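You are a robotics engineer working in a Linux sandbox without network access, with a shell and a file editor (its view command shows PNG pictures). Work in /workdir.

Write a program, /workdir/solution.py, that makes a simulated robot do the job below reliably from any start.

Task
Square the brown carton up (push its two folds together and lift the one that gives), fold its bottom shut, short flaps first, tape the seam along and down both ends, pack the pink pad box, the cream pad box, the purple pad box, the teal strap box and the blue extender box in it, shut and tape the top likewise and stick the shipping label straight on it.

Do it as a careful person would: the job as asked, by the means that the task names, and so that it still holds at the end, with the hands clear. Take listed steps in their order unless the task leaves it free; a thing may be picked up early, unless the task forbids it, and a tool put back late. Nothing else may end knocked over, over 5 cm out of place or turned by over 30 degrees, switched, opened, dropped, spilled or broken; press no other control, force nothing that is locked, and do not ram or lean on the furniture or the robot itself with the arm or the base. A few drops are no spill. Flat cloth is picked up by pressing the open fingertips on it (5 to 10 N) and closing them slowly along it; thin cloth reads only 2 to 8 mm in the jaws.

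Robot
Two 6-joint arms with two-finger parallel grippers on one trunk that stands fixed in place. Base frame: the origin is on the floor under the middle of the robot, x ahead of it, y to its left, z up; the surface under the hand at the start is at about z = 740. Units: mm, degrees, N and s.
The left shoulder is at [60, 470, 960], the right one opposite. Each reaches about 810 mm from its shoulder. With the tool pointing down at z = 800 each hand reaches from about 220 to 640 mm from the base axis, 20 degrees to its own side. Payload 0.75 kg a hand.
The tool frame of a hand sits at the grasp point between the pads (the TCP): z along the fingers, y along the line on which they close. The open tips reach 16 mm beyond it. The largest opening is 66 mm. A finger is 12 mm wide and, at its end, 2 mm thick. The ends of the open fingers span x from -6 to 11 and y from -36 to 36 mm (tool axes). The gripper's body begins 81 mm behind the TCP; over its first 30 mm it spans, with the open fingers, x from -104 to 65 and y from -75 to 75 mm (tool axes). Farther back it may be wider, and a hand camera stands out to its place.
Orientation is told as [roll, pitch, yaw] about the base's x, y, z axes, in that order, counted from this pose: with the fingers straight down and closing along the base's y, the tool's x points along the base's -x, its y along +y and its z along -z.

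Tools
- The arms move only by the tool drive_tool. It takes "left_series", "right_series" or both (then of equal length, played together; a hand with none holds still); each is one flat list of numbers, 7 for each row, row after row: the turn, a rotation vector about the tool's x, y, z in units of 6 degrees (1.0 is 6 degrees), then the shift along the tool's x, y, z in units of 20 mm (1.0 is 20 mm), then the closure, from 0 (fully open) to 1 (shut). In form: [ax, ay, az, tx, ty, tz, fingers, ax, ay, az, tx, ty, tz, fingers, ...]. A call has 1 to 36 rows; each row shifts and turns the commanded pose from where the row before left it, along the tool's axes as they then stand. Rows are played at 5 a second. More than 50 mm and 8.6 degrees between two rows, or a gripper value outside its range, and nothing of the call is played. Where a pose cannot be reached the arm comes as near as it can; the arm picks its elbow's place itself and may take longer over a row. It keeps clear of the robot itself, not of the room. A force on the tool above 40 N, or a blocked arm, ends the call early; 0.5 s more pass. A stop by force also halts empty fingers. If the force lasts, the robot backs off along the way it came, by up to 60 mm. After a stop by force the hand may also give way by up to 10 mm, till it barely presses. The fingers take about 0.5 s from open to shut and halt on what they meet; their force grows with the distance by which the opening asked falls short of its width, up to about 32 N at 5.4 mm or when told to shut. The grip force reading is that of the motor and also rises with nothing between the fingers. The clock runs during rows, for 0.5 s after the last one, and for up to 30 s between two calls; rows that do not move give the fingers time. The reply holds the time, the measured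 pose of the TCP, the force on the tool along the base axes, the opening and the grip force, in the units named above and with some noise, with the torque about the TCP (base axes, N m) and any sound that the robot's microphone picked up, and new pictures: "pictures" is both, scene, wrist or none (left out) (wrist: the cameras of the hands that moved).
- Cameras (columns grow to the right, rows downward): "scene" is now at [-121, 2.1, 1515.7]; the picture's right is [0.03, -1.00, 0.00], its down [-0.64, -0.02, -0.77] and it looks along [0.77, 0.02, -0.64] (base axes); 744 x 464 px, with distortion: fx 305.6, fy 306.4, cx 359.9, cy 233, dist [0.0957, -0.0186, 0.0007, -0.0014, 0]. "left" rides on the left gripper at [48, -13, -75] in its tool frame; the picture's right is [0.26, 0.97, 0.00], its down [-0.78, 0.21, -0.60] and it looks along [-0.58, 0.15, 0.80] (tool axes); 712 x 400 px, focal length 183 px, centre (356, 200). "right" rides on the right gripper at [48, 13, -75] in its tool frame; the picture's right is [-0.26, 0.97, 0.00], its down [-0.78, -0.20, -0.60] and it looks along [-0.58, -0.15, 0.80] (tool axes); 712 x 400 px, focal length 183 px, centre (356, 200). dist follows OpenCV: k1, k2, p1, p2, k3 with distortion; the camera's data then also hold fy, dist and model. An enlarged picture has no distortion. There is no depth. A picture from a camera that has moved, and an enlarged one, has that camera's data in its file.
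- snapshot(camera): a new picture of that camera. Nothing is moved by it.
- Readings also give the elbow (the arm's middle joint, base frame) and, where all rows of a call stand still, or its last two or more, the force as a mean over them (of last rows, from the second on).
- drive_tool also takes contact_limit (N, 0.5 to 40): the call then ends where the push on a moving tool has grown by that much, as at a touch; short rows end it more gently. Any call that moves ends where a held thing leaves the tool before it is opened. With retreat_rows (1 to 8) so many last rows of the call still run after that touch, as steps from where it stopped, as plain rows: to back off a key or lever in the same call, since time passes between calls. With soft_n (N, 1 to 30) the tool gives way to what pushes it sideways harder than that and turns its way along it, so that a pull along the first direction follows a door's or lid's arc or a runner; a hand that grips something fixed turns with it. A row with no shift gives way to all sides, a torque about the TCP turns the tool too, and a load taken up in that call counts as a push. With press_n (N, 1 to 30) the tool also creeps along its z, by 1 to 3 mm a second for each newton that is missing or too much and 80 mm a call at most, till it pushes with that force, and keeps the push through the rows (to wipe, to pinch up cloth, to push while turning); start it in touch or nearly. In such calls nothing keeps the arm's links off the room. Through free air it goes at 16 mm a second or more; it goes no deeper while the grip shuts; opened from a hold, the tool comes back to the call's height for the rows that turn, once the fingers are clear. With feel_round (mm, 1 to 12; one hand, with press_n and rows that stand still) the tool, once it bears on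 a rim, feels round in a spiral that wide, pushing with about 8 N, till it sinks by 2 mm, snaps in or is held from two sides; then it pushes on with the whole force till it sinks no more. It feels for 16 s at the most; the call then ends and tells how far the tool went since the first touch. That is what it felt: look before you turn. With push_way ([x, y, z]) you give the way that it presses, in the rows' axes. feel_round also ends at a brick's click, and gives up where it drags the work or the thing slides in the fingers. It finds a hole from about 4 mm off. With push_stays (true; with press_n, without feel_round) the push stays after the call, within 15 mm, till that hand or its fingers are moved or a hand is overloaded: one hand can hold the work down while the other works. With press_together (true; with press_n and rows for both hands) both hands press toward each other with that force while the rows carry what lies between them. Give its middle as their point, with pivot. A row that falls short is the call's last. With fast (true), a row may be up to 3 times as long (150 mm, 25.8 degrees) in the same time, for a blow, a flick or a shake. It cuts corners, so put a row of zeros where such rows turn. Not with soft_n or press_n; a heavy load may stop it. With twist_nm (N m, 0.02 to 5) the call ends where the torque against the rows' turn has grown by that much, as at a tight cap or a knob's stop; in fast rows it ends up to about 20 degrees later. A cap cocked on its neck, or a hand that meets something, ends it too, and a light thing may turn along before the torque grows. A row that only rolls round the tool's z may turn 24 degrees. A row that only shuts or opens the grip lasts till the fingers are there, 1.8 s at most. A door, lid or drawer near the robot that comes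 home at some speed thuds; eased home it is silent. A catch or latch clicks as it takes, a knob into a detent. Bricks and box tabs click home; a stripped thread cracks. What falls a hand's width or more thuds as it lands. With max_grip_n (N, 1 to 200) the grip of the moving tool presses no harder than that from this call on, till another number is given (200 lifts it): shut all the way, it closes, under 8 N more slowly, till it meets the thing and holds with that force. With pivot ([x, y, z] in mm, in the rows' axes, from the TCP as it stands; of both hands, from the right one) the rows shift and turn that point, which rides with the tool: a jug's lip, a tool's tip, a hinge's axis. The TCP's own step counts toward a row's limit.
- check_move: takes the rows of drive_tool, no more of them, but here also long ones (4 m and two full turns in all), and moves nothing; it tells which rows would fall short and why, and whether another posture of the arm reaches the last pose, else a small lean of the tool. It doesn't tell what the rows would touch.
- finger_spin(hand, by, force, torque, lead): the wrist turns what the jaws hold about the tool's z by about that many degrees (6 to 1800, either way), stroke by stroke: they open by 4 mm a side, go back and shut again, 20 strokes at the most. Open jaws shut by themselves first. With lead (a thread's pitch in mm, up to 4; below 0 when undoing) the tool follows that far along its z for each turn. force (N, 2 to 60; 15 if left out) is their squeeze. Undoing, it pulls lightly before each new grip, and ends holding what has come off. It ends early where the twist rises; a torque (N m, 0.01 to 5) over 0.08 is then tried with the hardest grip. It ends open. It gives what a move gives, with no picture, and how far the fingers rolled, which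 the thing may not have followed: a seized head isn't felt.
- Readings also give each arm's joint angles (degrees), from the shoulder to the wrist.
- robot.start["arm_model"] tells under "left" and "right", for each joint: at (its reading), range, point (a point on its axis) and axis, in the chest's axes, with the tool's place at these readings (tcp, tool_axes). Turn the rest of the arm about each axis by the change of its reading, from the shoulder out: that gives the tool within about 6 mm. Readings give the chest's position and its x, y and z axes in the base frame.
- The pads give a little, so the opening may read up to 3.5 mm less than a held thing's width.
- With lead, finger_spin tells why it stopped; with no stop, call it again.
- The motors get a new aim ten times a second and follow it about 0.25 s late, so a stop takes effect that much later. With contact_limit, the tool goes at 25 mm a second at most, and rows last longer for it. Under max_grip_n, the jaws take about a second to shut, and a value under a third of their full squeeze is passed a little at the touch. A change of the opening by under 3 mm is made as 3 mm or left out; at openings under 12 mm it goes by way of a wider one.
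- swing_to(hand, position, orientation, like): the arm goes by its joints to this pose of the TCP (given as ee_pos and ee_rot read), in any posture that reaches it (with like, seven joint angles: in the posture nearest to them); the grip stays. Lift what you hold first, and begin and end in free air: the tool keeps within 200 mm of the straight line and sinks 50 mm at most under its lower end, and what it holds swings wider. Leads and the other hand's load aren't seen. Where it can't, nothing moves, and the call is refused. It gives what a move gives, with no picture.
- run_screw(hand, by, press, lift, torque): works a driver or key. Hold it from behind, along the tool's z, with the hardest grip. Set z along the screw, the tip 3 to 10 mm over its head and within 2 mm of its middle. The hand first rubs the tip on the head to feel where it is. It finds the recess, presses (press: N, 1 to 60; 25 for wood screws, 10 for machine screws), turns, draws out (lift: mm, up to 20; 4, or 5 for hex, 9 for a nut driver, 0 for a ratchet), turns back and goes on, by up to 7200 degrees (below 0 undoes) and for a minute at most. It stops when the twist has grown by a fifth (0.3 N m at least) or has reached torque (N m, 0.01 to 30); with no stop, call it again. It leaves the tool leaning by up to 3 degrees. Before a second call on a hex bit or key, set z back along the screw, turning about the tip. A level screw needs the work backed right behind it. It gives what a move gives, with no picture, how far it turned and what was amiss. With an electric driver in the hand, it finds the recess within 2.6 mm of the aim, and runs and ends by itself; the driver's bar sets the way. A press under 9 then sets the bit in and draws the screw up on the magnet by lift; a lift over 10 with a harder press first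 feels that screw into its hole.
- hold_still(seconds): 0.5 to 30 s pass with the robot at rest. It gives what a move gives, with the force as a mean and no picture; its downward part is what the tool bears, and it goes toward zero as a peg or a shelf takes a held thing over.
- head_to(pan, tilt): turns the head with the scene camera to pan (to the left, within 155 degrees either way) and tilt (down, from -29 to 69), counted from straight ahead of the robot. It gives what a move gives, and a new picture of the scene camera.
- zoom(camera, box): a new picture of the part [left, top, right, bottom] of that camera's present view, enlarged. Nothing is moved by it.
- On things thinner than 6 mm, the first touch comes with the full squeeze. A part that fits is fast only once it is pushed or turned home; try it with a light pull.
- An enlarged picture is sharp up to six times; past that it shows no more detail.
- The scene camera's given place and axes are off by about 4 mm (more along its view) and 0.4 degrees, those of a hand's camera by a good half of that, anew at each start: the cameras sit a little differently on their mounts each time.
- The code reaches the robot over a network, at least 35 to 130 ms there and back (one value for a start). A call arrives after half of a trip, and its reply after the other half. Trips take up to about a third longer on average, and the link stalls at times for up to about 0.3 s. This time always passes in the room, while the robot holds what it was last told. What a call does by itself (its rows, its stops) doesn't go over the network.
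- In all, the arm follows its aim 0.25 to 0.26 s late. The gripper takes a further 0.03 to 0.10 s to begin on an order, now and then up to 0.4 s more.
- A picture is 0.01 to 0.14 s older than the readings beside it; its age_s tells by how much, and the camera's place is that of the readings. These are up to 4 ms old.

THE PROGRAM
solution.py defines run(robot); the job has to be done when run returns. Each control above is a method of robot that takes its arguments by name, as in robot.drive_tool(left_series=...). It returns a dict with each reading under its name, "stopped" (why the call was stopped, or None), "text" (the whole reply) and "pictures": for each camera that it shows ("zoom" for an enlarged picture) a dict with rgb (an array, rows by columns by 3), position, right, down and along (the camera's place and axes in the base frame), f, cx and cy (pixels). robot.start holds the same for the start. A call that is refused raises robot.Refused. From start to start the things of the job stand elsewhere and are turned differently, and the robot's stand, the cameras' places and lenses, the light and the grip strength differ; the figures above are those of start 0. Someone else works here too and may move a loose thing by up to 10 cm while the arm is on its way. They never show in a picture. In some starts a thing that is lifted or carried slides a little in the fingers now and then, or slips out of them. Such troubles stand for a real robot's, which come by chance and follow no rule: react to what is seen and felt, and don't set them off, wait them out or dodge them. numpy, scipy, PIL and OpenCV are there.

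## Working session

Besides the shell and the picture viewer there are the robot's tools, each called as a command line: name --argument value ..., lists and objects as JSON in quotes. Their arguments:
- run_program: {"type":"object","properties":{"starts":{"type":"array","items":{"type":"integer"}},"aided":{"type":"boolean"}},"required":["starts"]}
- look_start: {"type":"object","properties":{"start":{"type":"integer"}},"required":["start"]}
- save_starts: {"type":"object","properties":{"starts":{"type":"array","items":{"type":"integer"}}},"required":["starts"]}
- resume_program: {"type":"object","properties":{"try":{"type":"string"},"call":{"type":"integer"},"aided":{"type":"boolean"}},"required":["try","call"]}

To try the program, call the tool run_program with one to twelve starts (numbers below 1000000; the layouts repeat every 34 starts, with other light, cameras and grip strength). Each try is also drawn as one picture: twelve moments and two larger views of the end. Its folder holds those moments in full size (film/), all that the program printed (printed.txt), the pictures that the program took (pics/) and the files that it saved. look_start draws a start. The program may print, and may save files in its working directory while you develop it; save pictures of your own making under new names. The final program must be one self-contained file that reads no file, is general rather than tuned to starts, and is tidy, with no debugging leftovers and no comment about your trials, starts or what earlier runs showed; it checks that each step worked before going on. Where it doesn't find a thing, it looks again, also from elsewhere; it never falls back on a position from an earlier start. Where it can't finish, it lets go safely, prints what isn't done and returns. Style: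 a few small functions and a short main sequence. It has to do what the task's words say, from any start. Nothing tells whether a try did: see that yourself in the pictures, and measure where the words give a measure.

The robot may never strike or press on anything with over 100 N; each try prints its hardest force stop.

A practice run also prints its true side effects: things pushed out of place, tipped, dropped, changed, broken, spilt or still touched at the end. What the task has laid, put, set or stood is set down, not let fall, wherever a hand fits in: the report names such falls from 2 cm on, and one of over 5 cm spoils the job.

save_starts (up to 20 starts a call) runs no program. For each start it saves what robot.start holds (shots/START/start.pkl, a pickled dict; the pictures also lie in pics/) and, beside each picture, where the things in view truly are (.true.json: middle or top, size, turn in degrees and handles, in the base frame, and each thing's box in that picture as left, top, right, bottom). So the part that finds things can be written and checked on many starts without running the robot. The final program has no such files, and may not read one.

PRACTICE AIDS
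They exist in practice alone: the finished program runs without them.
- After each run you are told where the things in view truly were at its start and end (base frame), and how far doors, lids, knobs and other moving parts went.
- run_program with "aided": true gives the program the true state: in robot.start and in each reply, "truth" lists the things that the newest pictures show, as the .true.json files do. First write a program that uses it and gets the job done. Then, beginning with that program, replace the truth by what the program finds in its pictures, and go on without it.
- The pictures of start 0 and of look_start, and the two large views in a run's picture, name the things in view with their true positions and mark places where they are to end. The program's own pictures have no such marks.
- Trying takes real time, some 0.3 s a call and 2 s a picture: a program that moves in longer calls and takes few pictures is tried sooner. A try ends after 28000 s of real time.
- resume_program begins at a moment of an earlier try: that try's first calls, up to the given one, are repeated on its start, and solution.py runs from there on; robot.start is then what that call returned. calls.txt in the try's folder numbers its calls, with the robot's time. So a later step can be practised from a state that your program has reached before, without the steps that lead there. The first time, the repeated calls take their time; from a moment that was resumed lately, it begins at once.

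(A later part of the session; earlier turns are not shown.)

run_program --starts '[80,81,82,83,84,85,86,87,88,89,90,91]' --aided true

```text
start 80: the program ran to its end; ended at 1191 s after 840 calls; force stops 0; side effects: none; picture: runs/104_start80/film.png
truly, at the start (base frame, mm): pink pad box middle [537.0, 268.0, 767.0], turned 22.0 degrees; brown carton inside top [365.0, -80.0, 828.0], turned -81.0 degrees; cream pad box middle [401.0, 219.0, 767.0], turned 17.0 degrees; purple pad box middle [609.0, 202.0, 767.0], turned 20.0 degrees; teal strap box middle [493.0, 161.0, 764.0], turned 23.0 degrees; blue extender box middle [388.0, 123.0, 764.0], turned 16.0 degrees; shipping label middle [685.0, -276.0, 815.0], turned -90.0 degrees; brown carton left bottom flap middle [315.0, -52.0, 749.0], turned to 0.0 degrees (shut 90.0, open 0.0); brown carton front bottom flap middle [316.0, -88.0, 742.0], turned to 0.0 degrees (shut 90.0, open 0.0); brown carton left wall middle [404.0, -39.0, 749.0], turned to 2.0 degrees (shut 90.0, open 0.0); brown carton back bottom flap middle [342.0, -256.0, 752.0], turned to 0.0 degrees (shut 90.0, open 0.0); brown carton left top flap middle [492.0, -25.0, 749.0], turned to 0.0 degrees (shut 90.0, open 0.0); brown carton front top flap middle [502.0, -59.0, 742.0], turned to 0.0 degrees (shut 90.0, open 0.0); brown carton back wall middle [435.0, -241.0, 752.0], turned to 178.0 degrees (shut 90.0, open 0.0); brown carton back top flap middle [528.0, -227.0, 752.0], turned to 0.0 degrees (shut 90.0, open 0.0); goods board middle [486.0, 204.0, 744.0], turned -70.0 degrees
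truly, at the end (base frame, mm): brown carton middle [483.0, -186.0, 792.0], turned -77.0 degrees; shipping label middle [357.0, -212.0, 845.0], turned 13.0 degrees; brown carton back top flap middle [355.0, -211.0, 843.0], turned to 90.1 degrees (shut 90.0, open 0.0); brown carton right top flap middle [418.0, -280.0, 839.0], turned to 89.9 degrees (shut 90.0, open 0.0); brown carton back wall middle [313.0, -221.0, 792.0], turned to 88.0 degrees (shut 90.0, open 0.0); brown carton right wall middle [427.0, -322.0, 792.0], turned to 92.0 degrees (shut 90.0, open 0.0); brown carton front top flap middle [441.0, -196.0, 843.0], turned to 90.2 degrees (shut 90.0, open 0.0); brown carton left top flap middle [379.0, -127.0, 839.0], turned to 89.9 degrees (shut 90.0, open 0.0); red tape gun middle [451.0, -494.0, 769.0], turned 4.0 degrees
truly, parts that move: brown carton left bottom flap turns from 90 (shut) to 0 (open) degrees: 0 at the start, 0 to 95.7 on the way, 89.7 at the end; brown carton front bottom flap turns from 90 (shut) to 0 (open) degrees: 0 at the start, 0 to 90.3 on the way, 90 at the end; brown carton left wall turns from 90 (shut) to 0 (open) degrees: 2 at the start, 2 to 135 on the way, 92 at the end; brown carton back bottom flap turns from 90 (shut) to 0 (open) degrees: 0 at the start, 0 to 90.3 on the way, 90 at the end; brown carton left top flap turns from 90 (shut) to 0 (open) degrees: 0 at the start, -1.7 to 97.2 on the way, 89.9 at the end; brown carton front top flap turns from 90 (shut) to 0 (open) degrees: 0 at the start, -0.8 to 90.3 on the way, 90.2 at the end; brown carton back wall turns from 90 (shut) to 0 (open) degrees: 178 at the start, 45 to 178 on the way, 88 at the end; brown carton back top flap turns from 90 (shut) to 0 (open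) degrees: 0 at the start, -1.5 to 90.3 on the way, 90.1 at the end

start 81: the program ran to its end; ended at 2120 s after 1470 calls; force stops 0; side effects: none; picture: runs/104_start81/film.png
truly, at the start (base frame, mm): pink pad box middle [513.0, 284.0, 767.0], turned 6.0 degrees; brown carton inside top [402.0, -84.0, 828.0], turned -93.0 degrees; cream pad box middle [369.0, 275.0, 767.0], turned 1.0 degrees; purple pad box middle [564.0, 202.0, 767.0], turned 4.0 degrees; teal strap box middle [441.0, 193.0, 764.0], turned 7.0 degrees; blue extender box middle [329.0, 186.0, 764.0], turned 0.0 degrees; shipping label middle [686.0, -273.0, 815.0], turned -72.0 degrees; goods board middle [446.0, 237.0, 744.0], turned -86.0 degrees; brown carton left bottom flap middle [359.0, -46.0, 749.0], turned to 0.0 degrees (shut 90.0, open 0.0); brown carton front bottom flap middle [353.0, -81.0, 742.0], turned to 0.0 degrees (shut 90.0, open 0.0); brown carton back bottom flap middle [343.0, -251.0, 752.0], turned to 0.0 degrees (shut 90.0, open 0.0); brown carton left wall middle [449.0, -51.0, 749.0], turned to 2.0 degrees (shut 90.0, open 0.0); brown carton back wall middle [437.0, -256.0, 752.0], turned to 178.0 degrees (shut 90.0, open 0.0); brown carton left top flap middle [538.0, -56.0, 749.0], turned to 0.0 degrees (shut 90.0, open 0.0); brown carton front top flap middle [540.0, -92.0, 742.0], turned to 0.0 degrees (shut 90.0, open 0.0); brown carton back top flap middle [531.0, -261.0, 752.0], turned to 0.0 degrees (shut 90.0, open 0.0)
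truly, at the end (base frame, mm): brown carton middle [483.0, -178.0, 792.0], turned -72.0 degrees; shipping label middle [356.0, -214.0, 845.0], turned 18.0 degrees; brown carton back top flap middle [357.0, -214.0, 843.0], turned to 90.0 degrees (shut 90.0, open 0.0); brown carton right top flap middle [426.0, -277.0, 839.0], turned to 89.8 degrees (shut 90.0, open 0.0); brown carton back wall middle [316.0, -228.0, 792.0], turned to 88.1 degrees (shut 90.0, open 0.0); brown carton right wall middle [438.0, -318.0, 792.0], turned to 91.9 degrees (shut 90.0, open 0.0); brown carton front top flap middle [442.0, -192.0, 843.0], turned to 90.1 degrees (shut 90.0, open 0.0); brown carton left top flap middle [373.0, -129.0, 839.0], turned to 89.8 degrees (shut 90.0, open 0.0); red tape gun middle [445.0, -458.0, 769.0], turned -8.0 degrees
truly, parts that move: brown carton left bottom flap turns from 90 (shut) to 0 (open) degrees: 0 at the start, 0 to 106.1 on the way, 89.7 at the end; brown carton front bottom flap turns from 90 (shut) to 0 (open) degrees: 0 at the start, 0 to 90.3 on the way, 90 at the end; brown carton back bottom flap turns from 90 (shut) to 0 (open) degrees: 0 at the start, 0 to 90.3 on the way, 90 at the end; brown carton left wall turns from 90 (shut) to 0 (open) degrees: 2 at the start, 2 to 135 on the way, 91.9 at the end; brown carton back wall turns from 90 (shut) to 0 (open) degrees: 178 at the start, 45 to 178 on the way, 88.1 at the end; brown carton left top flap turns from 90 (shut) to 0 (open) degrees: 0 at the start, -2 to 94.6 on the way, 89.8 at the end; brown carton front top flap turns from 90 (shut) to 0 (open) degrees: 0 at the start, 0 to 90.3 on the way, 90.1 at the end; brown carton back top flap turns from 90 (shut) to 0 (open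) degrees: 0 at the start, -0.7 to 90.3 on the way, 90 at the end
pack: a finger has landed on the purple box
close: the tape does not stick all along
close: the tape does not stick all along
close: the tape does not stick all along

start 82: the program ran to its end; ended at 1293 s after 927 calls; force stops 0; side effects: none; picture: runs/104_start82/film.png
truly, at the start (base frame, mm): brown carton middle [396.0, 6.0, 742.0], turned -76.0 degrees; pink pad box middle [515.0, 323.0, 767.0], turned 2.0 degrees; brown carton inside top [352.0, -5.0, 828.0], turned -76.0 degrees; cream pad box middle [370.0, 323.0, 767.0], turned -3.0 degrees; purple pad box middle [560.0, 237.0, 767.0], turned 0.0 degrees; teal strap box middle [437.0, 237.0, 764.0], turned 3.0 degrees; blue extender box middle [325.0, 237.0, 764.0], turned -4.0 degrees; shipping label middle [693.0, -231.0, 815.0], turned -97.0 degrees; brown carton front bottom flap middle [304.0, -16.0, 742.0], turned to 0.0 degrees (shut 90.0, open 0.0); brown carton back bottom flap middle [345.0, -181.0, 752.0], turned to 0.0 degrees (shut 90.0, open 0.0); brown carton left bottom flap middle [300.0, 19.0, 749.0], turned to 0.0 degrees (shut 90.0, open 0.0); brown carton back wall middle [436.0, -159.0, 752.0], turned to 178.0 degrees (shut 90.0, open 0.0); brown carton left wall middle [387.0, 40.0, 749.0], turned to 2.0 degrees (shut 90.0, open 0.0); goods board middle [445.0, 280.0, 744.0], turned -90.0 degrees; brown carton front top flap middle [487.0, 28.0, 742.0], turned to 0.0 degrees (shut 90.0, open 0.0); brown carton back top flap middle [527.0, -137.0, 752.0], turned to 0.0 degrees (shut 90.0, open 0.0)
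truly, at the end (base frame, mm): brown carton middle [481.0, -191.0, 792.0], turned -74.0 degrees; shipping label middle [357.0, -222.0, 845.0], turned 15.0 degrees; brown carton back top flap middle [354.0, -220.0, 843.0], turned to 90.1 degrees (shut 90.0, open 0.0); brown carton right top flap middle [420.0, -287.0, 839.0], turned to 89.9 degrees (shut 90.0, open 0.0); brown carton back wall middle [313.0, -232.0, 792.0], turned to 88.0 degrees (shut 90.0, open 0.0); brown carton right wall middle [430.0, -329.0, 792.0], turned to 92.0 degrees (shut 90.0, open 0.0); brown carton front top flap middle [440.0, -202.0, 843.0], turned to 90.2 degrees (shut 90.0, open 0.0); brown carton left top flap middle [374.0, -136.0, 839.0], turned to 89.9 degrees (shut 90.0, open 0.0); red tape gun middle [443.0, -411.0, 769.0], turned 23.0 degrees; goods board middle [445.0, 280.0, 744.0], turned -90.0 degrees
truly, parts that move: brown carton front bottom flap turns from 90 (shut) to 0 (open) degrees: 0 at the start, 0 to 90.3 on the way, 90 at the end; brown carton back bottom flap turns from 90 (shut) to 0 (open) degrees: 0 at the start, 0 to 90.3 on the way, 90 at the end; brown carton left bottom flap turns from 90 (shut) to 0 (open) degrees: 0 at the start, 0 to 96.7 on the way, 89.7 at the end; brown carton back wall turns from 90 (shut) to 0 (open) degrees: 178 at the start, 45 to 178 on the way, 88 at the end; brown carton left wall turns from 90 (shut) to 0 (open) degrees: 2 at the start, 2 to 135 on the way, 92 at the end; brown carton front top flap turns from 90 (shut) to 0 (open) degrees: 0 at the start, -0.2 to 90.3 on the way, 90.2 at the end; brown carton back top flap turns from 90 (shut) to 0 (open) degrees: 0 at the start, -1.2 to 90.3 on the way, 90.1 at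 the end; brown carton left top flap turns from 90 (shut) to 0 (open) degrees: 0 at the start, -4.4 to 101.5 on the way, 89.9 at the end
square_up: the carton has not opened

start 83: the program ran to its end; ended at 1194 s after 835 calls; force stops 0; side effects: none; picture: runs/104_start83/film.png
truly, at the start (base frame, mm): brown carton middle [456.0, -210.0, 742.0], turned -94.0 degrees; pink pad box middle [365.0, 66.0, 767.0], turned -178.0 degrees; brown carton inside top [411.0, -206.0, 828.0], turned -94.0 degrees; cream pad box middle [510.0, 66.0, 767.0], turned 177.0 degrees; purple pad box middle [320.0, 153.0, 767.0], turned 180.0 degrees; teal strap box middle [443.0, 152.0, 764.0], turned -177.0 degrees; blue extender box middle [555.0, 151.0, 764.0], turned 176.0 degrees; shipping label middle [708.0, -387.0, 815.0], turned -114.0 degrees; brown carton left bottom flap middle [368.0, -168.0, 749.0], turned to 0.0 degrees (shut 90.0, open 0.0); brown carton front bottom flap middle [362.0, -203.0, 742.0], turned to 0.0 degrees (shut 90.0, open 0.0); brown carton left wall middle [458.0, -175.0, 749.0], turned to 2.0 degrees (shut 90.0, open 0.0); brown carton left top flap middle [548.0, -182.0, 749.0], turned to 0.0 degrees (shut 90.0, open 0.0); brown carton back bottom flap middle [349.0, -372.0, 752.0], turned to 0.0 degrees (shut 90.0, open 0.0); brown carton front top flap middle [549.0, -217.0, 742.0], turned to 0.0 degrees (shut 90.0, open 0.0); goods board middle [435.0, 109.0, 744.0], turned 90.0 degrees; brown carton back wall middle [443.0, -379.0, 752.0], turned to 178.0 degrees (shut 90.0, open 0.0)
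truly, at the end (base frame, mm): brown carton middle [436.0, -230.0, 792.0], turned -73.0 degrees; shipping label middle [311.0, -262.0, 845.0], turned 17.0 degrees; brown carton back top flap middle [309.0, -262.0, 843.0], turned to 90.0 degrees (shut 90.0, open 0.0); brown carton right top flap middle [376.0, -327.0, 839.0], turned to 89.9 degrees (shut 90.0, open 0.0); brown carton back wall middle [268.0, -274.0, 792.0], turned to 88.0 degrees (shut 90.0, open 0.0); brown carton front top flap middle [395.0, -243.0, 843.0], turned to 90.2 degrees (shut 90.0, open 0.0); brown carton right wall middle [387.0, -369.0, 792.0], turned to 92.0 degrees (shut 90.0, open 0.0); brown carton left top flap middle [328.0, -177.0, 839.0], turned to 89.9 degrees (shut 90.0, open 0.0); brown carton left wall middle [317.0, -136.0, 792.0], turned to 92.0 degrees (shut 90.0, open 0.0)
truly, parts that move: brown carton left bottom flap turns from 90 (shut) to 0 (open) degrees: 0 at the start, 0 to 94.4 on the way, 89.7 at the end; brown carton front bottom flap turns from 90 (shut) to 0 (open) degrees: 0 at the start, 0 to 90.3 on the way, 90 at the end; brown carton left wall turns from 90 (shut) to 0 (open) degrees: 2 at the start, 2 to 135 on the way, 92 at the end; brown carton left top flap turns from 90 (shut) to 0 (open) degrees: 0 at the start, 0 to 92.7 on the way, 89.9 at the end; brown carton back bottom flap turns from 90 (shut) to 0 (open) degrees: 0 at the start, 0 to 90.3 on the way, 90 at the end; brown carton front top flap turns from 90 (shut) to 0 (open) degrees: 0 at the start, 0 to 90.3 on the way, 90.2 at the end; brown carton back wall turns from 90 (shut) to 0 (open) degrees: 178 at the start, 45 to 178 on the way, 88 at the end; brown carton back top flap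 turns from 90 (shut) to 0 (open) degrees: 0 at the start, -1.6 to 90.3 on the way, 90 at the end

start 84: the program ran to its end; ended at 1320 s after 943 calls; force stops 0; side effects: none; picture: runs/104_start84/film.png
truly, at the start (base frame, mm): brown carton middle [368.0, 72.0, 742.0], turned -81.0 degrees; pink pad box middle [360.0, 280.0, 767.0], turned 177.0 degrees; brown carton inside top [324.0, 65.0, 828.0], turned -81.0 degrees; cream pad box middle [505.0, 267.0, 767.0], turned 172.0 degrees; purple pad box middle [323.0, 370.0, 767.0], turned 175.0 degrees; teal strap box middle [445.0, 359.0, 764.0], turned 178.0 degrees; blue extender box middle [557.0, 349.0, 764.0], turned 171.0 degrees; shipping label middle [607.0, -150.0, 815.0], turned -128.0 degrees; brown carton back bottom flap middle [302.0, -110.0, 752.0], turned to 0.0 degrees (shut 90.0, open 0.0); brown carton front bottom flap middle [275.0, 58.0, 742.0], turned to 0.0 degrees (shut 90.0, open 0.0); brown carton left bottom flap middle [273.0, 93.0, 749.0], turned to 0.0 degrees (shut 90.0, open 0.0); goods board middle [434.0, 317.0, 744.0], turned 85.0 degrees; brown carton back wall middle [395.0, -95.0, 752.0], turned to 178.0 degrees (shut 90.0, open 0.0); brown carton left wall middle [362.0, 107.0, 749.0], turned to 2.0 degrees (shut 90.0, open 0.0); brown carton back top flap middle [487.0, -80.0, 752.0], turned to 0.0 degrees (shut 90.0, open 0.0); brown carton front top flap middle [460.0, 87.0, 742.0], turned to 0.0 degrees (shut 90.0, open 0.0)
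truly, at the end (base frame, mm): brown carton middle [464.0, -162.0, 792.0], turned -74.0 degrees; shipping label middle [338.0, -191.0, 845.0], turned 16.0 degrees; brown carton right top flap middle [404.0, -259.0, 839.0], turned to 89.9 degrees (shut 90.0, open 0.0); brown carton back top flap middle [338.0, -193.0, 843.0], turned to 90.0 degrees (shut 90.0, open 0.0); brown carton back wall middle [296.0, -205.0, 792.0], turned to 88.3 degrees (shut 90.0, open 0.0); brown carton right wall middle [414.0, -300.0, 792.0], turned to 91.7 degrees (shut 90.0, open 0.0); brown carton front top flap middle [423.0, -174.0, 843.0], turned to 90.1 degrees (shut 90.0, open 0.0); red tape gun middle [417.0, -384.0, 769.0], turned 1.0 degrees; brown carton left top flap middle [357.0, -108.0, 839.0], turned to 89.9 degrees (shut 90.0, open 0.0); goods board middle [433.0, 319.0, 744.0], turned 86.0 degrees
truly, parts that move: brown carton back bottom flap turns from 90 (shut) to 0 (open) degrees: 0 at the start, 0 to 90.3 on the way, 90 at the end; brown carton front bottom flap turns from 90 (shut) to 0 (open) degrees: 0 at the start, 0 to 90.3 on the way, 90 at the end; brown carton left bottom flap turns from 90 (shut) to 0 (open) degrees: 0 at the start, 0 to 95 on the way, 89.7 at the end; brown carton back wall turns from 90 (shut) to 0 (open) degrees: 178 at the start, 45 to 178 on the way, 88.3 at the end; brown carton left wall turns from 90 (shut) to 0 (open) degrees: 2 at the start, 2 to 135 on the way, 91.7 at the end; brown carton back top flap turns from 90 (shut) to 0 (open) degrees: 0 at the start, -0.5 to 90.3 on the way, 90 at the end; brown carton front top flap turns from 90 (shut) to 0 (open) degrees: 0 at the start, -0.1 to 90.3 on the way, 90.1 at the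 end; brown carton left top flap turns from 90 (shut) to 0 (open) degrees: 0 at the start, -1.9 to 93.7 on the way, 89.9 at the end
close: the carton has strayed

start 85: the program ran to its end; ended at 1723 s after 1160 calls; force stops 0; side effects: none; picture: runs/104_start85/film.png
truly, at the start (base frame, mm): brown carton middle [405.0, -45.0, 742.0], turned -77.0 degrees; pink pad box middle [483.0, 304.0, 767.0], turned 18.0 degrees; brown carton inside top [361.0, -55.0, 828.0], turned -77.0 degrees; cream pad box middle [344.0, 264.0, 767.0], turned 13.0 degrees; purple pad box middle [550.0, 233.0, 767.0], turned 16.0 degrees; teal strap box middle [432.0, 199.0, 764.0], turned 19.0 degrees; blue extender box middle [325.0, 169.0, 764.0], turned 12.0 degrees; shipping label middle [697.0, -250.0, 815.0], turned -93.0 degrees; goods board middle [428.0, 243.0, 744.0], turned -74.0 degrees; brown carton left bottom flap middle [309.0, -30.0, 749.0], turned to 0.0 degrees (shut 90.0, open 0.0); brown carton front bottom flap middle [313.0, -65.0, 742.0], turned to 0.0 degrees (shut 90.0, open 0.0); brown carton left wall middle [397.0, -11.0, 749.0], turned to 2.0 degrees (shut 90.0, open 0.0); brown carton back bottom flap middle [350.0, -231.0, 752.0], turned to 0.0 degrees (shut 90.0, open 0.0); pink sleep shorts middle [639.0, 510.0, 772.0], its own corners (two of the hem, then the upper outer ends) [[679.0, 558.0, 741.0], [569.0, 539.0, 741.0], [552.0, 561.0, 765.0], [682.0, 601.0, 745.0]], the middle of its top edge [554.0, 518.0, 785.0], 19% lying open; brown carton back wall middle [442.0, -211.0, 752.0], turned to 178.0 degrees (shut 90.0, open 0.0); brown carton left top flap middle [485.0, 9.0, 749.0], turned to 0.0 degrees (shut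 90.0, open 0.0)
truly, at the end (base frame, mm): brown carton middle [485.0, -200.0, 792.0], turned -73.0 degrees; shipping label middle [355.0, -236.0, 845.0], turned 16.0 degrees; brown carton back top flap middle [358.0, -232.0, 843.0], turned to 90.0 degrees (shut 90.0, open 0.0); brown carton right top flap middle [425.0, -297.0, 839.0], turned to 89.8 degrees (shut 90.0, open 0.0); brown carton back wall middle [317.0, -245.0, 792.0], turned to 88.1 degrees (shut 90.0, open 0.0); brown carton right wall middle [436.0, -339.0, 792.0], turned to 91.9 degrees (shut 90.0, open 0.0); brown carton front top flap middle [444.0, -213.0, 843.0], turned to 90.1 degrees (shut 90.0, open 0.0); brown carton left top flap middle [377.0, -148.0, 839.0], turned to 89.8 degrees (shut 90.0, open 0.0); red tape gun middle [439.0, -476.0, 769.0], turned -7.0 degrees; goods board middle [428.0, 243.0, 744.0], turned -74.0 degrees
truly, parts that move: brown carton left bottom flap turns from 90 (shut) to 0 (open) degrees: 0 at the start, 0 to 100.7 on the way, 89.7 at the end; brown carton front bottom flap turns from 90 (shut) to 0 (open) degrees: 0 at the start, 0 to 90.3 on the way, 90 at the end; brown carton left wall turns from 90 (shut) to 0 (open) degrees: 2 at the start, 2 to 135 on the way, 91.9 at the end; brown carton back bottom flap turns from 90 (shut) to 0 (open) degrees: 0 at the start, 0 to 90.3 on the way, 90 at the end; brown carton back wall turns from 90 (shut) to 0 (open) degrees: 178 at the start, 45 to 178 on the way, 88.1 at the end; brown carton left top flap turns from 90 (shut) to 0 (open) degrees: 0 at the start, -0.4 to 97.2 on the way, 89.8 at the end; brown carton front top flap turns from 90 (shut) to 0 (open) degrees: 0 at the start, -0.4 to 90.3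 on the way, 90.1 at the end; brown carton right bottom flap turns from 90 (shut) to 0 (open) degrees: -0 at the start, -0 to 100.3 on the way, 89.7 at the end
tape_seam: a move was cut short: out of reach
return_gun: the tape gun is not in its place
return_gun: the tape gun is not in its place
return_gun: a move was cut short: out of reach
return_gun: the tape gun is not in its place
return_gun: the tape gun is not in its place
EXC Failed('return_gun did not work')

start 86: the program ran to its end; ended at 1281 s after 879 calls; force stops 0; side effects: none; picture: runs/104_start86/film.png
truly, at the start (base frame, mm): pink pad box middle [407.0, 171.0, 767.0], turned -180.0 degrees; brown carton inside top [353.0, -51.0, 828.0], turned -102.0 degrees; cream pad box middle [552.0, 167.0, 767.0], turned 175.0 degrees; purple pad box middle [365.0, 259.0, 767.0], turned 178.0 degrees; teal strap box middle [487.0, 255.0, 764.0], turned -179.0 degrees; blue extender box middle [599.0, 251.0, 764.0], turned 174.0 degrees; shipping label middle [665.0, -313.0, 815.0], turned -98.0 degrees; brown carton back wall middle [361.0, -226.0, 752.0], turned to 178.0 degrees (shut 90.0, open 0.0); brown carton back top flap middle [453.0, -245.0, 752.0], turned to 0.0 degrees (shut 90.0, open 0.0); brown carton back bottom flap middle [269.0, -207.0, 752.0], turned to 0.0 degrees (shut 90.0, open 0.0); brown carton left wall middle [403.0, -25.0, 749.0], turned to 2.0 degrees (shut 90.0, open 0.0); brown carton front top flap middle [488.0, -79.0, 742.0], turned to 0.0 degrees (shut 90.0, open 0.0); brown carton front bottom flap middle [304.0, -40.0, 742.0], turned to 0.0 degrees (shut 90.0, open 0.0); brown carton left top flap middle [491.0, -44.0, 749.0], turned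 to 0.0 degrees (shut 90.0, open 0.0); brown carton left bottom flap middle [315.0, -7.0, 749.0], turned to 0.0 degrees (shut 90.0, open 0.0); goods board middle [478.0, 212.0, 744.0], turned 88.0 degrees
truly, at the end (base frame, mm): brown carton middle [481.0, -193.0, 792.0], turned -74.0 degrees; shipping label middle [357.0, -223.0, 845.0], turned 15.0 degrees; brown carton back top flap middle [354.0, -222.0, 843.0], turned to 89.9 degrees (shut 90.0, open 0.0); brown carton right top flap middle [419.0, -289.0, 839.0], turned to 89.8 degrees (shut 90.0, open 0.0); brown carton back wall middle [312.0, -234.0, 792.0], turned to 88.0 degrees (shut 90.0, open 0.0); brown carton right wall middle [429.0, -331.0, 792.0], turned to 92.0 degrees (shut 90.0, open 0.0); brown carton front top flap middle [440.0, -204.0, 843.0], turned to 90.1 degrees (shut 90.0, open 0.0); brown carton left top flap middle [374.0, -138.0, 839.0], turned to 89.8 degrees (shut 90.0, open 0.0); red tape gun middle [440.0, -493.0, 769.0], turned 12.0 degrees
truly, parts that move: brown carton back wall turns from 90 (shut) to 0 (open) degrees: 178 at the start, 45 to 178 on the way, 88 at the end; brown carton back top flap turns from 90 (shut) to 0 (open) degrees: 0 at the start, -0.6 to 90.3 on the way, 89.9 at the end; brown carton back bottom flap turns from 90 (shut) to 0 (open) degrees: 0 at the start, 0 to 90.3 on the way, 90 at the end; brown carton left wall turns from 90 (shut) to 0 (open) degrees: 2 at the start, 2 to 135 on the way, 92 at the end; brown carton front top flap turns from 90 (shut) to 0 (open) degrees: 0 at the start, -0.4 to 90.3 on the way, 90.1 at the end; brown carton front bottom flap turns from 90 (shut) to 0 (open) degrees: 0 at the start, 0 to 90.3 on the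 way, 90 at the end; brown carton left top flap turns from 90 (shut) to 0 (open) degrees: 0 at the start, -1.5 to 96.5 on the way, 89.8 at the end; brown carton left bottom flap turns from 90 (shut) to 0 (open) degrees: 0 at the start, 0 to 97.4 on the way, 89.7 at the end
pack: the cream box is not in the hand

start 87: the program ran to its end; ended at 1358 s after 919 calls; force stops 0; side effects: none; picture: runs/104_start87/film.png
truly, at the start (base frame, mm): brown carton middle [490.0, -12.0, 742.0], turned -90.0 degrees; pink pad box middle [390.0, 218.0, 767.0], turned -176.0 degrees; brown carton inside top [445.0, -12.0, 828.0], turned -90.0 degrees; cream pad box middle [535.0, 222.0, 767.0], turned 179.0 degrees; purple pad box middle [343.0, 303.0, 767.0], turned -178.0 degrees; teal strap box middle [466.0, 306.0, 764.0], turned -175.0 degrees; blue extender box middle [578.0, 310.0, 764.0], turned 178.0 degrees; shipping label middle [729.0, -234.0, 815.0], turned -53.0 degrees; brown carton back bottom flap middle [397.0, -182.0, 752.0], turned to 0.0 degrees (shut 90.0, open 0.0); goods board middle [459.0, 263.0, 744.0], turned 92.0 degrees; brown carton front bottom flap middle [396.0, -12.0, 742.0], turned to 0.0 degrees (shut 90.0, open 0.0); brown carton right bottom flap middle [401.0, -217.0, 745.0], turned to -0.0 degrees (shut 90.0, open 0.0); brown carton left bottom flap middle [400.0, 23.0, 749.0], turned to 0.0 degrees (shut 90.0, open 0.0); brown carton back wall middle [491.0, -182.0, 752.0], turned to 178.0 degrees (shut 90.0, open 0.0); brown carton left wall middle [490.0, 23.0, 749.0], turned to 2.0 degrees (shut 90.0, open 0.0); brown carton back top flap middle [585.0, -181.0, 752.0], turned to 0.0 degrees (shut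 90.0, open 0.0)
truly, at the end (base frame, mm): brown carton middle [479.0, -192.0, 792.0], turned -75.0 degrees; shipping label middle [351.0, -218.0, 845.0], turned 14.0 degrees; brown carton back top flap middle [352.0, -220.0, 843.0], turned to 90.1 degrees (shut 90.0, open 0.0); brown carton right top flap middle [416.0, -287.0, 839.0], turned to 89.9 degrees (shut 90.0, open 0.0); brown carton back wall middle [310.0, -231.0, 792.0], turned to 88.0 degrees (shut 90.0, open 0.0); brown carton right wall middle [426.0, -329.0, 792.0], turned to 92.0 degrees (shut 90.0, open 0.0); brown carton front top flap middle [437.0, -203.0, 843.0], turned to 90.2 degrees (shut 90.0, open 0.0); brown carton left top flap middle [373.0, -136.0, 839.0], turned to 89.9 degrees (shut 90.0, open 0.0); brown carton back bottom flap middle [352.0, -220.0, 742.0], turned to 90.0 degrees (shut 90.0, open 0.0); red tape gun middle [503.0, -446.0, 769.0], turned 14.0 degrees
truly, parts that move: brown carton back bottom flap turns from 90 (shut) to 0 (open) degrees: 0 at the start, 0 to 90.3 on the way, 90 at the end; brown carton front bottom flap turns from 90 (shut) to 0 (open) degrees: 0 at the start, 0 to 90.3 on the way, 90 at the end; brown carton right bottom flap turns from 90 (shut) to 0 (open) degrees: -0 at the start, -0 to 104.2 on the way, 89.7 at the end; brown carton left bottom flap turns from 90 (shut) to 0 (open) degrees: 0 at the start, 0 to 106.1 on the way, 89.7 at the end; brown carton back wall turns from 90 (shut) to 0 (open) degrees: 178 at the start, 45 to 178 on the way, 88 at the end; brown carton left wall turns from 90 (shut) to 0 (open) degrees: 2 at the start, 2 to 135 on the way, 92 at the end; brown carton back top flap turns from 90 (shut) to 0 (open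) degrees: 0 at the start, -1.1 to 90.3 on the way, 90.1 at the end; brown carton left top flap turns from 90 (shut) to 0 (open) degrees: 0 at the start, -2.1 to 96.6 on the way, 89.9 at the end
square_up: the carton has not opened

start 88: the program ran to its end; ended at 1320 s after 920 calls; force stops 0; side effects: none; picture: runs/104_start88/film.png
truly, at the start (base frame, mm): brown carton middle [480.0, -56.0, 742.0], turned -77.0 degrees; pink pad box middle [513.0, 248.0, 767.0], turned 8.0 degrees; brown carton inside top [437.0, -67.0, 828.0], turned -77.0 degrees; cream pad box middle [369.0, 234.0, 767.0], turned 3.0 degrees; purple pad box middle [566.0, 167.0, 767.0], turned 6.0 degrees; teal strap box middle [444.0, 155.0, 764.0], turned 9.0 degrees; blue extender box middle [332.0, 144.0, 764.0], turned 2.0 degrees; shipping label middle [716.0, -280.0, 815.0], turned -95.0 degrees; goods board middle [447.0, 199.0, 744.0], turned -84.0 degrees; brown carton left bottom flap middle [384.0, -43.0, 749.0], turned to 0.0 degrees (shut 90.0, open 0.0); brown carton front bottom flap middle [389.0, -78.0, 742.0], turned to 0.0 degrees (shut 90.0, open 0.0); brown carton back bottom flap middle [428.0, -243.0, 752.0], turned to 0.0 degrees (shut 90.0, open 0.0); brown carton left wall middle [472.0, -22.0, 749.0], turned to 2.0 degrees (shut 90.0, open 0.0); brown carton back wall middle [519.0, -222.0, 752.0], turned to 178.0 degrees (shut 90.0, open 0.0); brown carton left top flap middle [559.0, -1.0, 749.0], turned to 0.0 degrees (shut 90.0, open 0.0)
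truly, at the end (base frame, mm): brown carton middle [483.0, -183.0, 792.0], turned -75.0 degrees; shipping label middle [359.0, -212.0, 845.0], turned 14.0 degrees; brown carton back top flap middle [356.0, -212.0, 843.0], turned to 90.1 degrees (shut 90.0, open 0.0); brown carton right top flap middle [421.0, -279.0, 839.0], turned to 89.9 degrees (shut 90.0, open 0.0); brown carton back wall middle [314.0, -223.0, 792.0], turned to 88.0 degrees (shut 90.0, open 0.0); brown carton right wall middle [431.0, -321.0, 792.0], turned to 92.0 degrees (shut 90.0, open 0.0); brown carton front top flap middle [442.0, -194.0, 843.0], turned to 90.1 degrees (shut 90.0, open 0.0); brown carton left top flap middle [376.0, -128.0, 839.0], turned to 89.9 degrees (shut 90.0, open 0.0); red tape gun middle [470.0, -504.0, 769.0], turned 1.0 degrees
truly, parts that move: brown carton left bottom flap turns from 90 (shut) to 0 (open) degrees: 0 at the start, 0 to 97.4 on the way, 89.7 at the end; brown carton front bottom flap turns from 90 (shut) to 0 (open) degrees: 0 at the start, 0 to 90.3 on the way, 90 at the end; brown carton back bottom flap turns from 90 (shut) to 0 (open) degrees: 0 at the start, 0 to 90.3 on the way, 90 at the end; brown carton left wall turns from 90 (shut) to 0 (open) degrees: 2 at the start, 2 to 135 on the way, 92 at the end; brown carton back wall turns from 90 (shut) to 0 (open) degrees: 178 at the start, 45 to 178 on the way, 88 at the end; brown carton left top flap turns from 90 (shut) to 0 (open) degrees: 0 at the start, 0 to 95.5 on the way, 89.9 at the end; brown carton right bottom flap turns from 90 (shut) to 0 (open) degrees: -0 at the start, -0 to 99.9 on the way, 89.7 at the end; brown carton front top flap turns from 90 (shut) to 0 (open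) degrees: 0 at the start, 0 to 90.3 on the way, 90.1 at the end
square_up: the carton has not opened
pack: the cream box is not in the hand

start 89: the program ran to its end; ended at 1347 s after 935 calls; force stops 0; side effects: none; picture: runs/104_start89/film.png
truly, at the start (base frame, mm): brown carton middle [435.0, -182.0, 742.0], turned -81.0 degrees; pink pad box middle [385.0, 27.0, 767.0], turned 177.0 degrees; brown carton inside top [391.0, -189.0, 828.0], turned -81.0 degrees; cream pad box middle [530.0, 13.0, 767.0], turned 172.0 degrees; purple pad box middle [349.0, 117.0, 767.0], turned 175.0 degrees; teal strap box middle [471.0, 105.0, 764.0], turned 178.0 degrees; blue extender box middle [582.0, 95.0, 764.0], turned 171.0 degrees; shipping label middle [702.0, -352.0, 815.0], turned -114.0 degrees; goods board middle [459.0, 63.0, 744.0], turned 85.0 degrees; brown carton left bottom flap middle [341.0, -161.0, 749.0], turned to 0.0 degrees (shut 90.0, open 0.0); brown carton front bottom flap middle [342.0, -197.0, 742.0], turned to 0.0 degrees (shut 90.0, open 0.0); brown carton back bottom flap middle [369.0, -365.0, 752.0], turned to 0.0 degrees (shut 90.0, open 0.0); brown carton left wall middle [429.0, -147.0, 749.0], turned to 2.0 degrees (shut 90.0, open 0.0); brown carton back wall middle [462.0, -350.0, 752.0], turned to 178.0 degrees (shut 90.0, open 0.0); brown carton left top flap middle [518.0, -133.0, 749.0], turned to 0.0 degrees (shut 90.0, open 0.0); brown carton front top flap middle [528.0, -167.0, 742.0], turned to 0.0 degrees (shut 90.0, open 0.0)
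truly, at the end (base frame, mm): brown carton middle [429.0, -256.0, 792.0], turned -75.0 degrees; shipping label middle [303.0, -284.0, 845.0], turned 15.0 degrees; brown carton back top flap middle [301.0, -283.0, 843.0], turned to 90.0 degrees (shut 90.0, open 0.0); brown carton right top flap middle [366.0, -351.0, 839.0], turned to 89.8 degrees (shut 90.0, open 0.0); brown carton back wall middle [259.0, -294.0, 792.0], turned to 88.0 degrees (shut 90.0, open 0.0); brown carton front top flap middle [387.0, -267.0, 843.0], turned to 90.1 degrees (shut 90.0, open 0.0); brown carton right wall middle [375.0, -393.0, 792.0], turned to 92.0 degrees (shut 90.0, open 0.0); brown carton left top flap middle [322.0, -199.0, 839.0], turned to 89.8 degrees (shut 90.0, open 0.0); brown carton left wall middle [313.0, -157.0, 792.0], turned to 92.0 degrees (shut 90.0, open 0.0); red tape gun middle [448.0, -565.0, 769.0], turned 13.0 degrees
truly, parts that move: brown carton left bottom flap turns from 90 (shut) to 0 (open) degrees: 0 at the start, 0 to 94.4 on the way, 89.7 at the end; brown carton front bottom flap turns from 90 (shut) to 0 (open) degrees: 0 at the start, 0 to 90.3 on the way, 90 at the end; brown carton back bottom flap turns from 90 (shut) to 0 (open) degrees: 0 at the start, 0 to 90.3 on the way, 90 at the end; brown carton left wall turns from 90 (shut) to 0 (open) degrees: 2 at the start, 2 to 135 on the way, 92 at the end; brown carton back wall turns from 90 (shut) to 0 (open) degrees: 178 at the start, 45 to 178 on the way, 88 at the end; brown carton left top flap turns from 90 (shut) to 0 (open) degrees: 0 at the start, -3.8 to 94.8 on the way, 89.8 at the end; brown carton front top flap turns from 90 (shut) to 0 (open) degrees: 0 at the start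, 0 to 90.3 on the way, 90.1 at the end; brown carton back top flap turns from 90 (shut) to 0 (open) degrees: 0 at the start, -0.8 to 90.3 on the way, 90 at the end
pack: a finger has landed on the pink box
pack: a finger has landed on the pink box

start 90: the program ran to its end; ended at 1730 s after 1228 calls; force stops 0; side effects: none; picture: runs/104_start90/film.png
truly, at the start (base frame, mm): brown carton middle [454.0, -33.0, 742.0], turned -76.0 degrees; pink pad box middle [515.0, 273.0, 767.0], turned 2.0 degrees; brown carton inside top [411.0, -43.0, 828.0], turned -76.0 degrees; cream pad box middle [370.0, 273.0, 767.0], turned -3.0 degrees; purple pad box middle [560.0, 187.0, 767.0], turned 0.0 degrees; teal strap box middle [437.0, 187.0, 764.0], turned 3.0 degrees; blue extender box middle [325.0, 187.0, 764.0], turned -4.0 degrees; shipping label middle [719.0, -292.0, 815.0], turned -82.0 degrees; goods board middle [445.0, 230.0, 744.0], turned -90.0 degrees; brown carton left bottom flap middle [359.0, -20.0, 749.0], turned to 0.0 degrees (shut 90.0, open 0.0); brown carton front bottom flap middle [363.0, -55.0, 742.0], turned to 0.0 degrees (shut 90.0, open 0.0); brown carton left wall middle [446.0, 2.0, 749.0], turned to 2.0 degrees (shut 90.0, open 0.0); brown carton back bottom flap middle [403.0, -220.0, 752.0], turned to 0.0 degrees (shut 90.0, open 0.0); pink sleep shorts middle [639.0, 460.0, 772.0], its own corners (two of the hem, then the upper outer ends) [[679.0, 509.0, 741.0], [569.0, 489.0, 741.0], [552.0, 512.0, 765.0], [682.0, 552.0, 745.0]], the middle of its top edge [554.0, 469.0, 785.0], 19% lying open; brown carton back wall middle [495.0, -198.0, 752.0], turned to 178.0 degrees (shut 90.0, open 0.0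); brown carton left top flap middle [533.0, 23.0, 749.0], turned to 0.0 degrees (shut 90.0, open 0.0)
truly, at the end (base frame, mm): brown carton middle [480.0, -177.0, 792.0], turned -73.0 degrees; shipping label middle [353.0, -210.0, 845.0], turned 16.0 degrees; brown carton back top flap middle [353.0, -209.0, 843.0], turned to 90.0 degrees (shut 90.0, open 0.0); brown carton right top flap middle [420.0, -274.0, 839.0], turned to 89.9 degrees (shut 90.0, open 0.0); brown carton back wall middle [312.0, -222.0, 792.0], turned to 88.1 degrees (shut 90.0, open 0.0); brown carton right wall middle [431.0, -316.0, 792.0], turned to 91.9 degrees (shut 90.0, open 0.0); brown carton front top flap middle [438.0, -190.0, 843.0], turned to 90.1 degrees (shut 90.0, open 0.0); brown carton left top flap middle [372.0, -125.0, 839.0], turned to 89.9 degrees (shut 90.0, open 0.0); red tape gun middle [459.0, -432.0, 769.0], turned 3.0 degrees
truly, parts that move: brown carton left bottom flap turns from 90 (shut) to 0 (open) degrees: 0 at the start, 0 to 104.8 on the way, 89.7 at the end; brown carton front bottom flap turns from 90 (shut) to 0 (open) degrees: 0 at the start, 0 to 90.3 on the way, 90 at the end; brown carton left wall turns from 90 (shut) to 0 (open) degrees: 2 at the start, 2 to 135 on the way, 91.9 at the end; brown carton back bottom flap turns from 90 (shut) to 0 (open) degrees: 0 at the start, -0.5 to 90.3 on the way, 90 at the end; brown carton back wall turns from 90 (shut) to 0 (open) degrees: 178 at the start, 45 to 178 on the way, 88.1 at the end; brown carton left top flap turns from 90 (shut) to 0 (open) degrees: 0 at the start, -1.9 to 94.6 on the way, 89.9 at the end; brown carton front top flap turns from 90 (shut) to 0 (open) degrees: 0 at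 the start, -0.1 to 90.3 on the way, 90.1 at the end; brown carton back top flap turns from 90 (shut) to 0 (open) degrees: 0 at the start, -1.7 to 90.3 on the way, 90 at the end
square_up: the carton has not opened
square_up: the carton has not opened
tape_seam: a move was cut short: out of reach
pack: the blue box is not in the hand
return_gun: a move was cut short: out of reach
return_gun: a move was cut short: out of reach
return_gun: a move was cut short: stopped in row 6 (right hand): the held thing left the tool; the commanded pose is now the measured one
return_gun: the tape gun is not in its place
return_gun: a move was cut short: out of reach
EXC Failed('return_gun did not work')

start 91: the program ran to its end; ended at 861 s after 627 calls; force stops 0; side effects: none; picture: runs/104_start91/film.png
truly, at the start (base frame, mm): brown carton middle [471.0, -50.0, 742.0], turned -110.0 degrees; pink pad box middle [617.0, 241.0, 767.0], turned 1.0 degrees; brown carton inside top [429.0, -36.0, 828.0], turned -110.0 degrees; cream pad box middle [472.0, 244.0, 767.0], turned -4.0 degrees; purple pad box middle [660.0, 154.0, 767.0], turned -1.0 degrees; teal strap box middle [537.0, 156.0, 764.0], turned 2.0 degrees; blue extender box middle [425.0, 159.0, 764.0], turned -5.0 degrees; shipping label middle [727.0, -264.0, 815.0], turned -102.0 degrees; goods board middle [546.0, 199.0, 744.0], turned -91.0 degrees; brown carton back bottom flap middle [325.0, -179.0, 752.0], turned to 0.0 degrees (shut 90.0, open 0.0); brown carton left bottom flap middle [398.0, 13.0, 749.0], turned to 0.0 degrees (shut 90.0, open 0.0); brown carton front bottom flap middle [382.0, -19.0, 742.0], turned to 0.0 degrees (shut 90.0, open 0.0); brown carton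 back wall middle [414.0, -211.0, 752.0], turned to 178.0 degrees (shut 90.0, open 0.0); brown carton left wall middle [482.0, -17.0, 749.0], turned to 2.0 degrees (shut 90.0, open 0.0); brown carton left top flap middle [567.0, -47.0, 749.0], turned to 0.0 degrees (shut 90.0, open 0.0); brown carton back top flap middle [502.0, -242.0, 752.0], turned to 0.0 degrees (shut 90.0, open 0.0)
truly, at the end (base frame, mm): brown carton middle [486.0, -169.0, 792.0], turned -71.0 degrees; pink pad box middle [429.0, -252.0, 766.0], turned 18.0 degrees; cream pad box middle [422.0, -5.0, 759.0], turned 20.0 degrees; purple pad box middle [660.0, 154.0, 767.0], turned -1.0 degrees; teal strap box middle [537.0, 156.0, 764.0], turned 2.0 degrees; blue extender box middle [425.0, 159.0, 764.0], turned -5.0 degrees; shipping label middle [727.0, -264.0, 815.0], turned -102.0 degrees; brown carton back top flap middle [320.0, -219.0, 886.0], turned to 1.0 degrees (shut 90.0, open 0.0); brown carton right top flap middle [443.0, -309.0, 882.0], turned to 0.0 degrees (shut 90.0, open 0.0); brown carton back wall middle [320.0, -219.0, 792.0], turned to 87.9 degrees (shut 90.0, open 0.0); brown carton right wall middle [442.0, -309.0, 792.0], turned to 92.1 degrees (shut 90.0, open 0.0); brown carton front top flap middle [485.0, -169.0, 886.0], turned to 0.7 degrees (shut 90.0, open 0.0); brown carton left top flap middle [363.0, -79.0, 882.0], turned to 0.0 degrees (shut 90.0, open 0.0); brown carton right bottom flap middle [430.0, -268.0, 745.0], turned to 89.8 degrees (shut 90.0, open 0.0); red tape gun middle [441.0, -577.0, 769.0], turned 5.0 degrees
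truly, parts that move: brown carton back bottom flap turns from 90 (shut) to 0 (open) degrees: 0 at the start, 0 to 90.3 on the way, 90 at the end; brown carton left bottom flap turns from 90 (shut) to 0 (open) degrees: 0 at the start, 0 to 98.3 on the way, 89.8 at the end; brown carton front bottom flap turns from 90 (shut) to 0 (open) degrees: 0 at the start, 0 to 90.3 on the way, 90.1 at the end; brown carton back wall turns from 90 (shut) to 0 (open) degrees: 178 at the start, 45 to 178 on the way, 87.9 at the end; brown carton left wall turns from 90 (shut) to 0 (open) degrees: 2 at the start, 2 to 135 on the way, 92.1 at the end; brown carton left top flap turns from 90 (shut) to 0 (open) degrees: 0 at the start, 0 to 0 on the way, 0 at the end; brown carton back top flap turns from 90 (shut) to 0 (open) degrees: 0 at the start, -0.6 to 1.3 on the way, 1 at the end; brown carton right bottom flap turns from 90 (shut) to 0 (open) degrees: -0 at the start, -0 to 101.3 on the way, 89.8 at the end
tape_seam: a move was cut short: out of reach
pack: the cream box is not in the hand
pack: a finger has landed on the cream box
pack: a finger has landed on the cream box
pack: a finger has landed on the cream box
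pack: a finger has landed on the cream box
EXC Failed('pack did not work')
```

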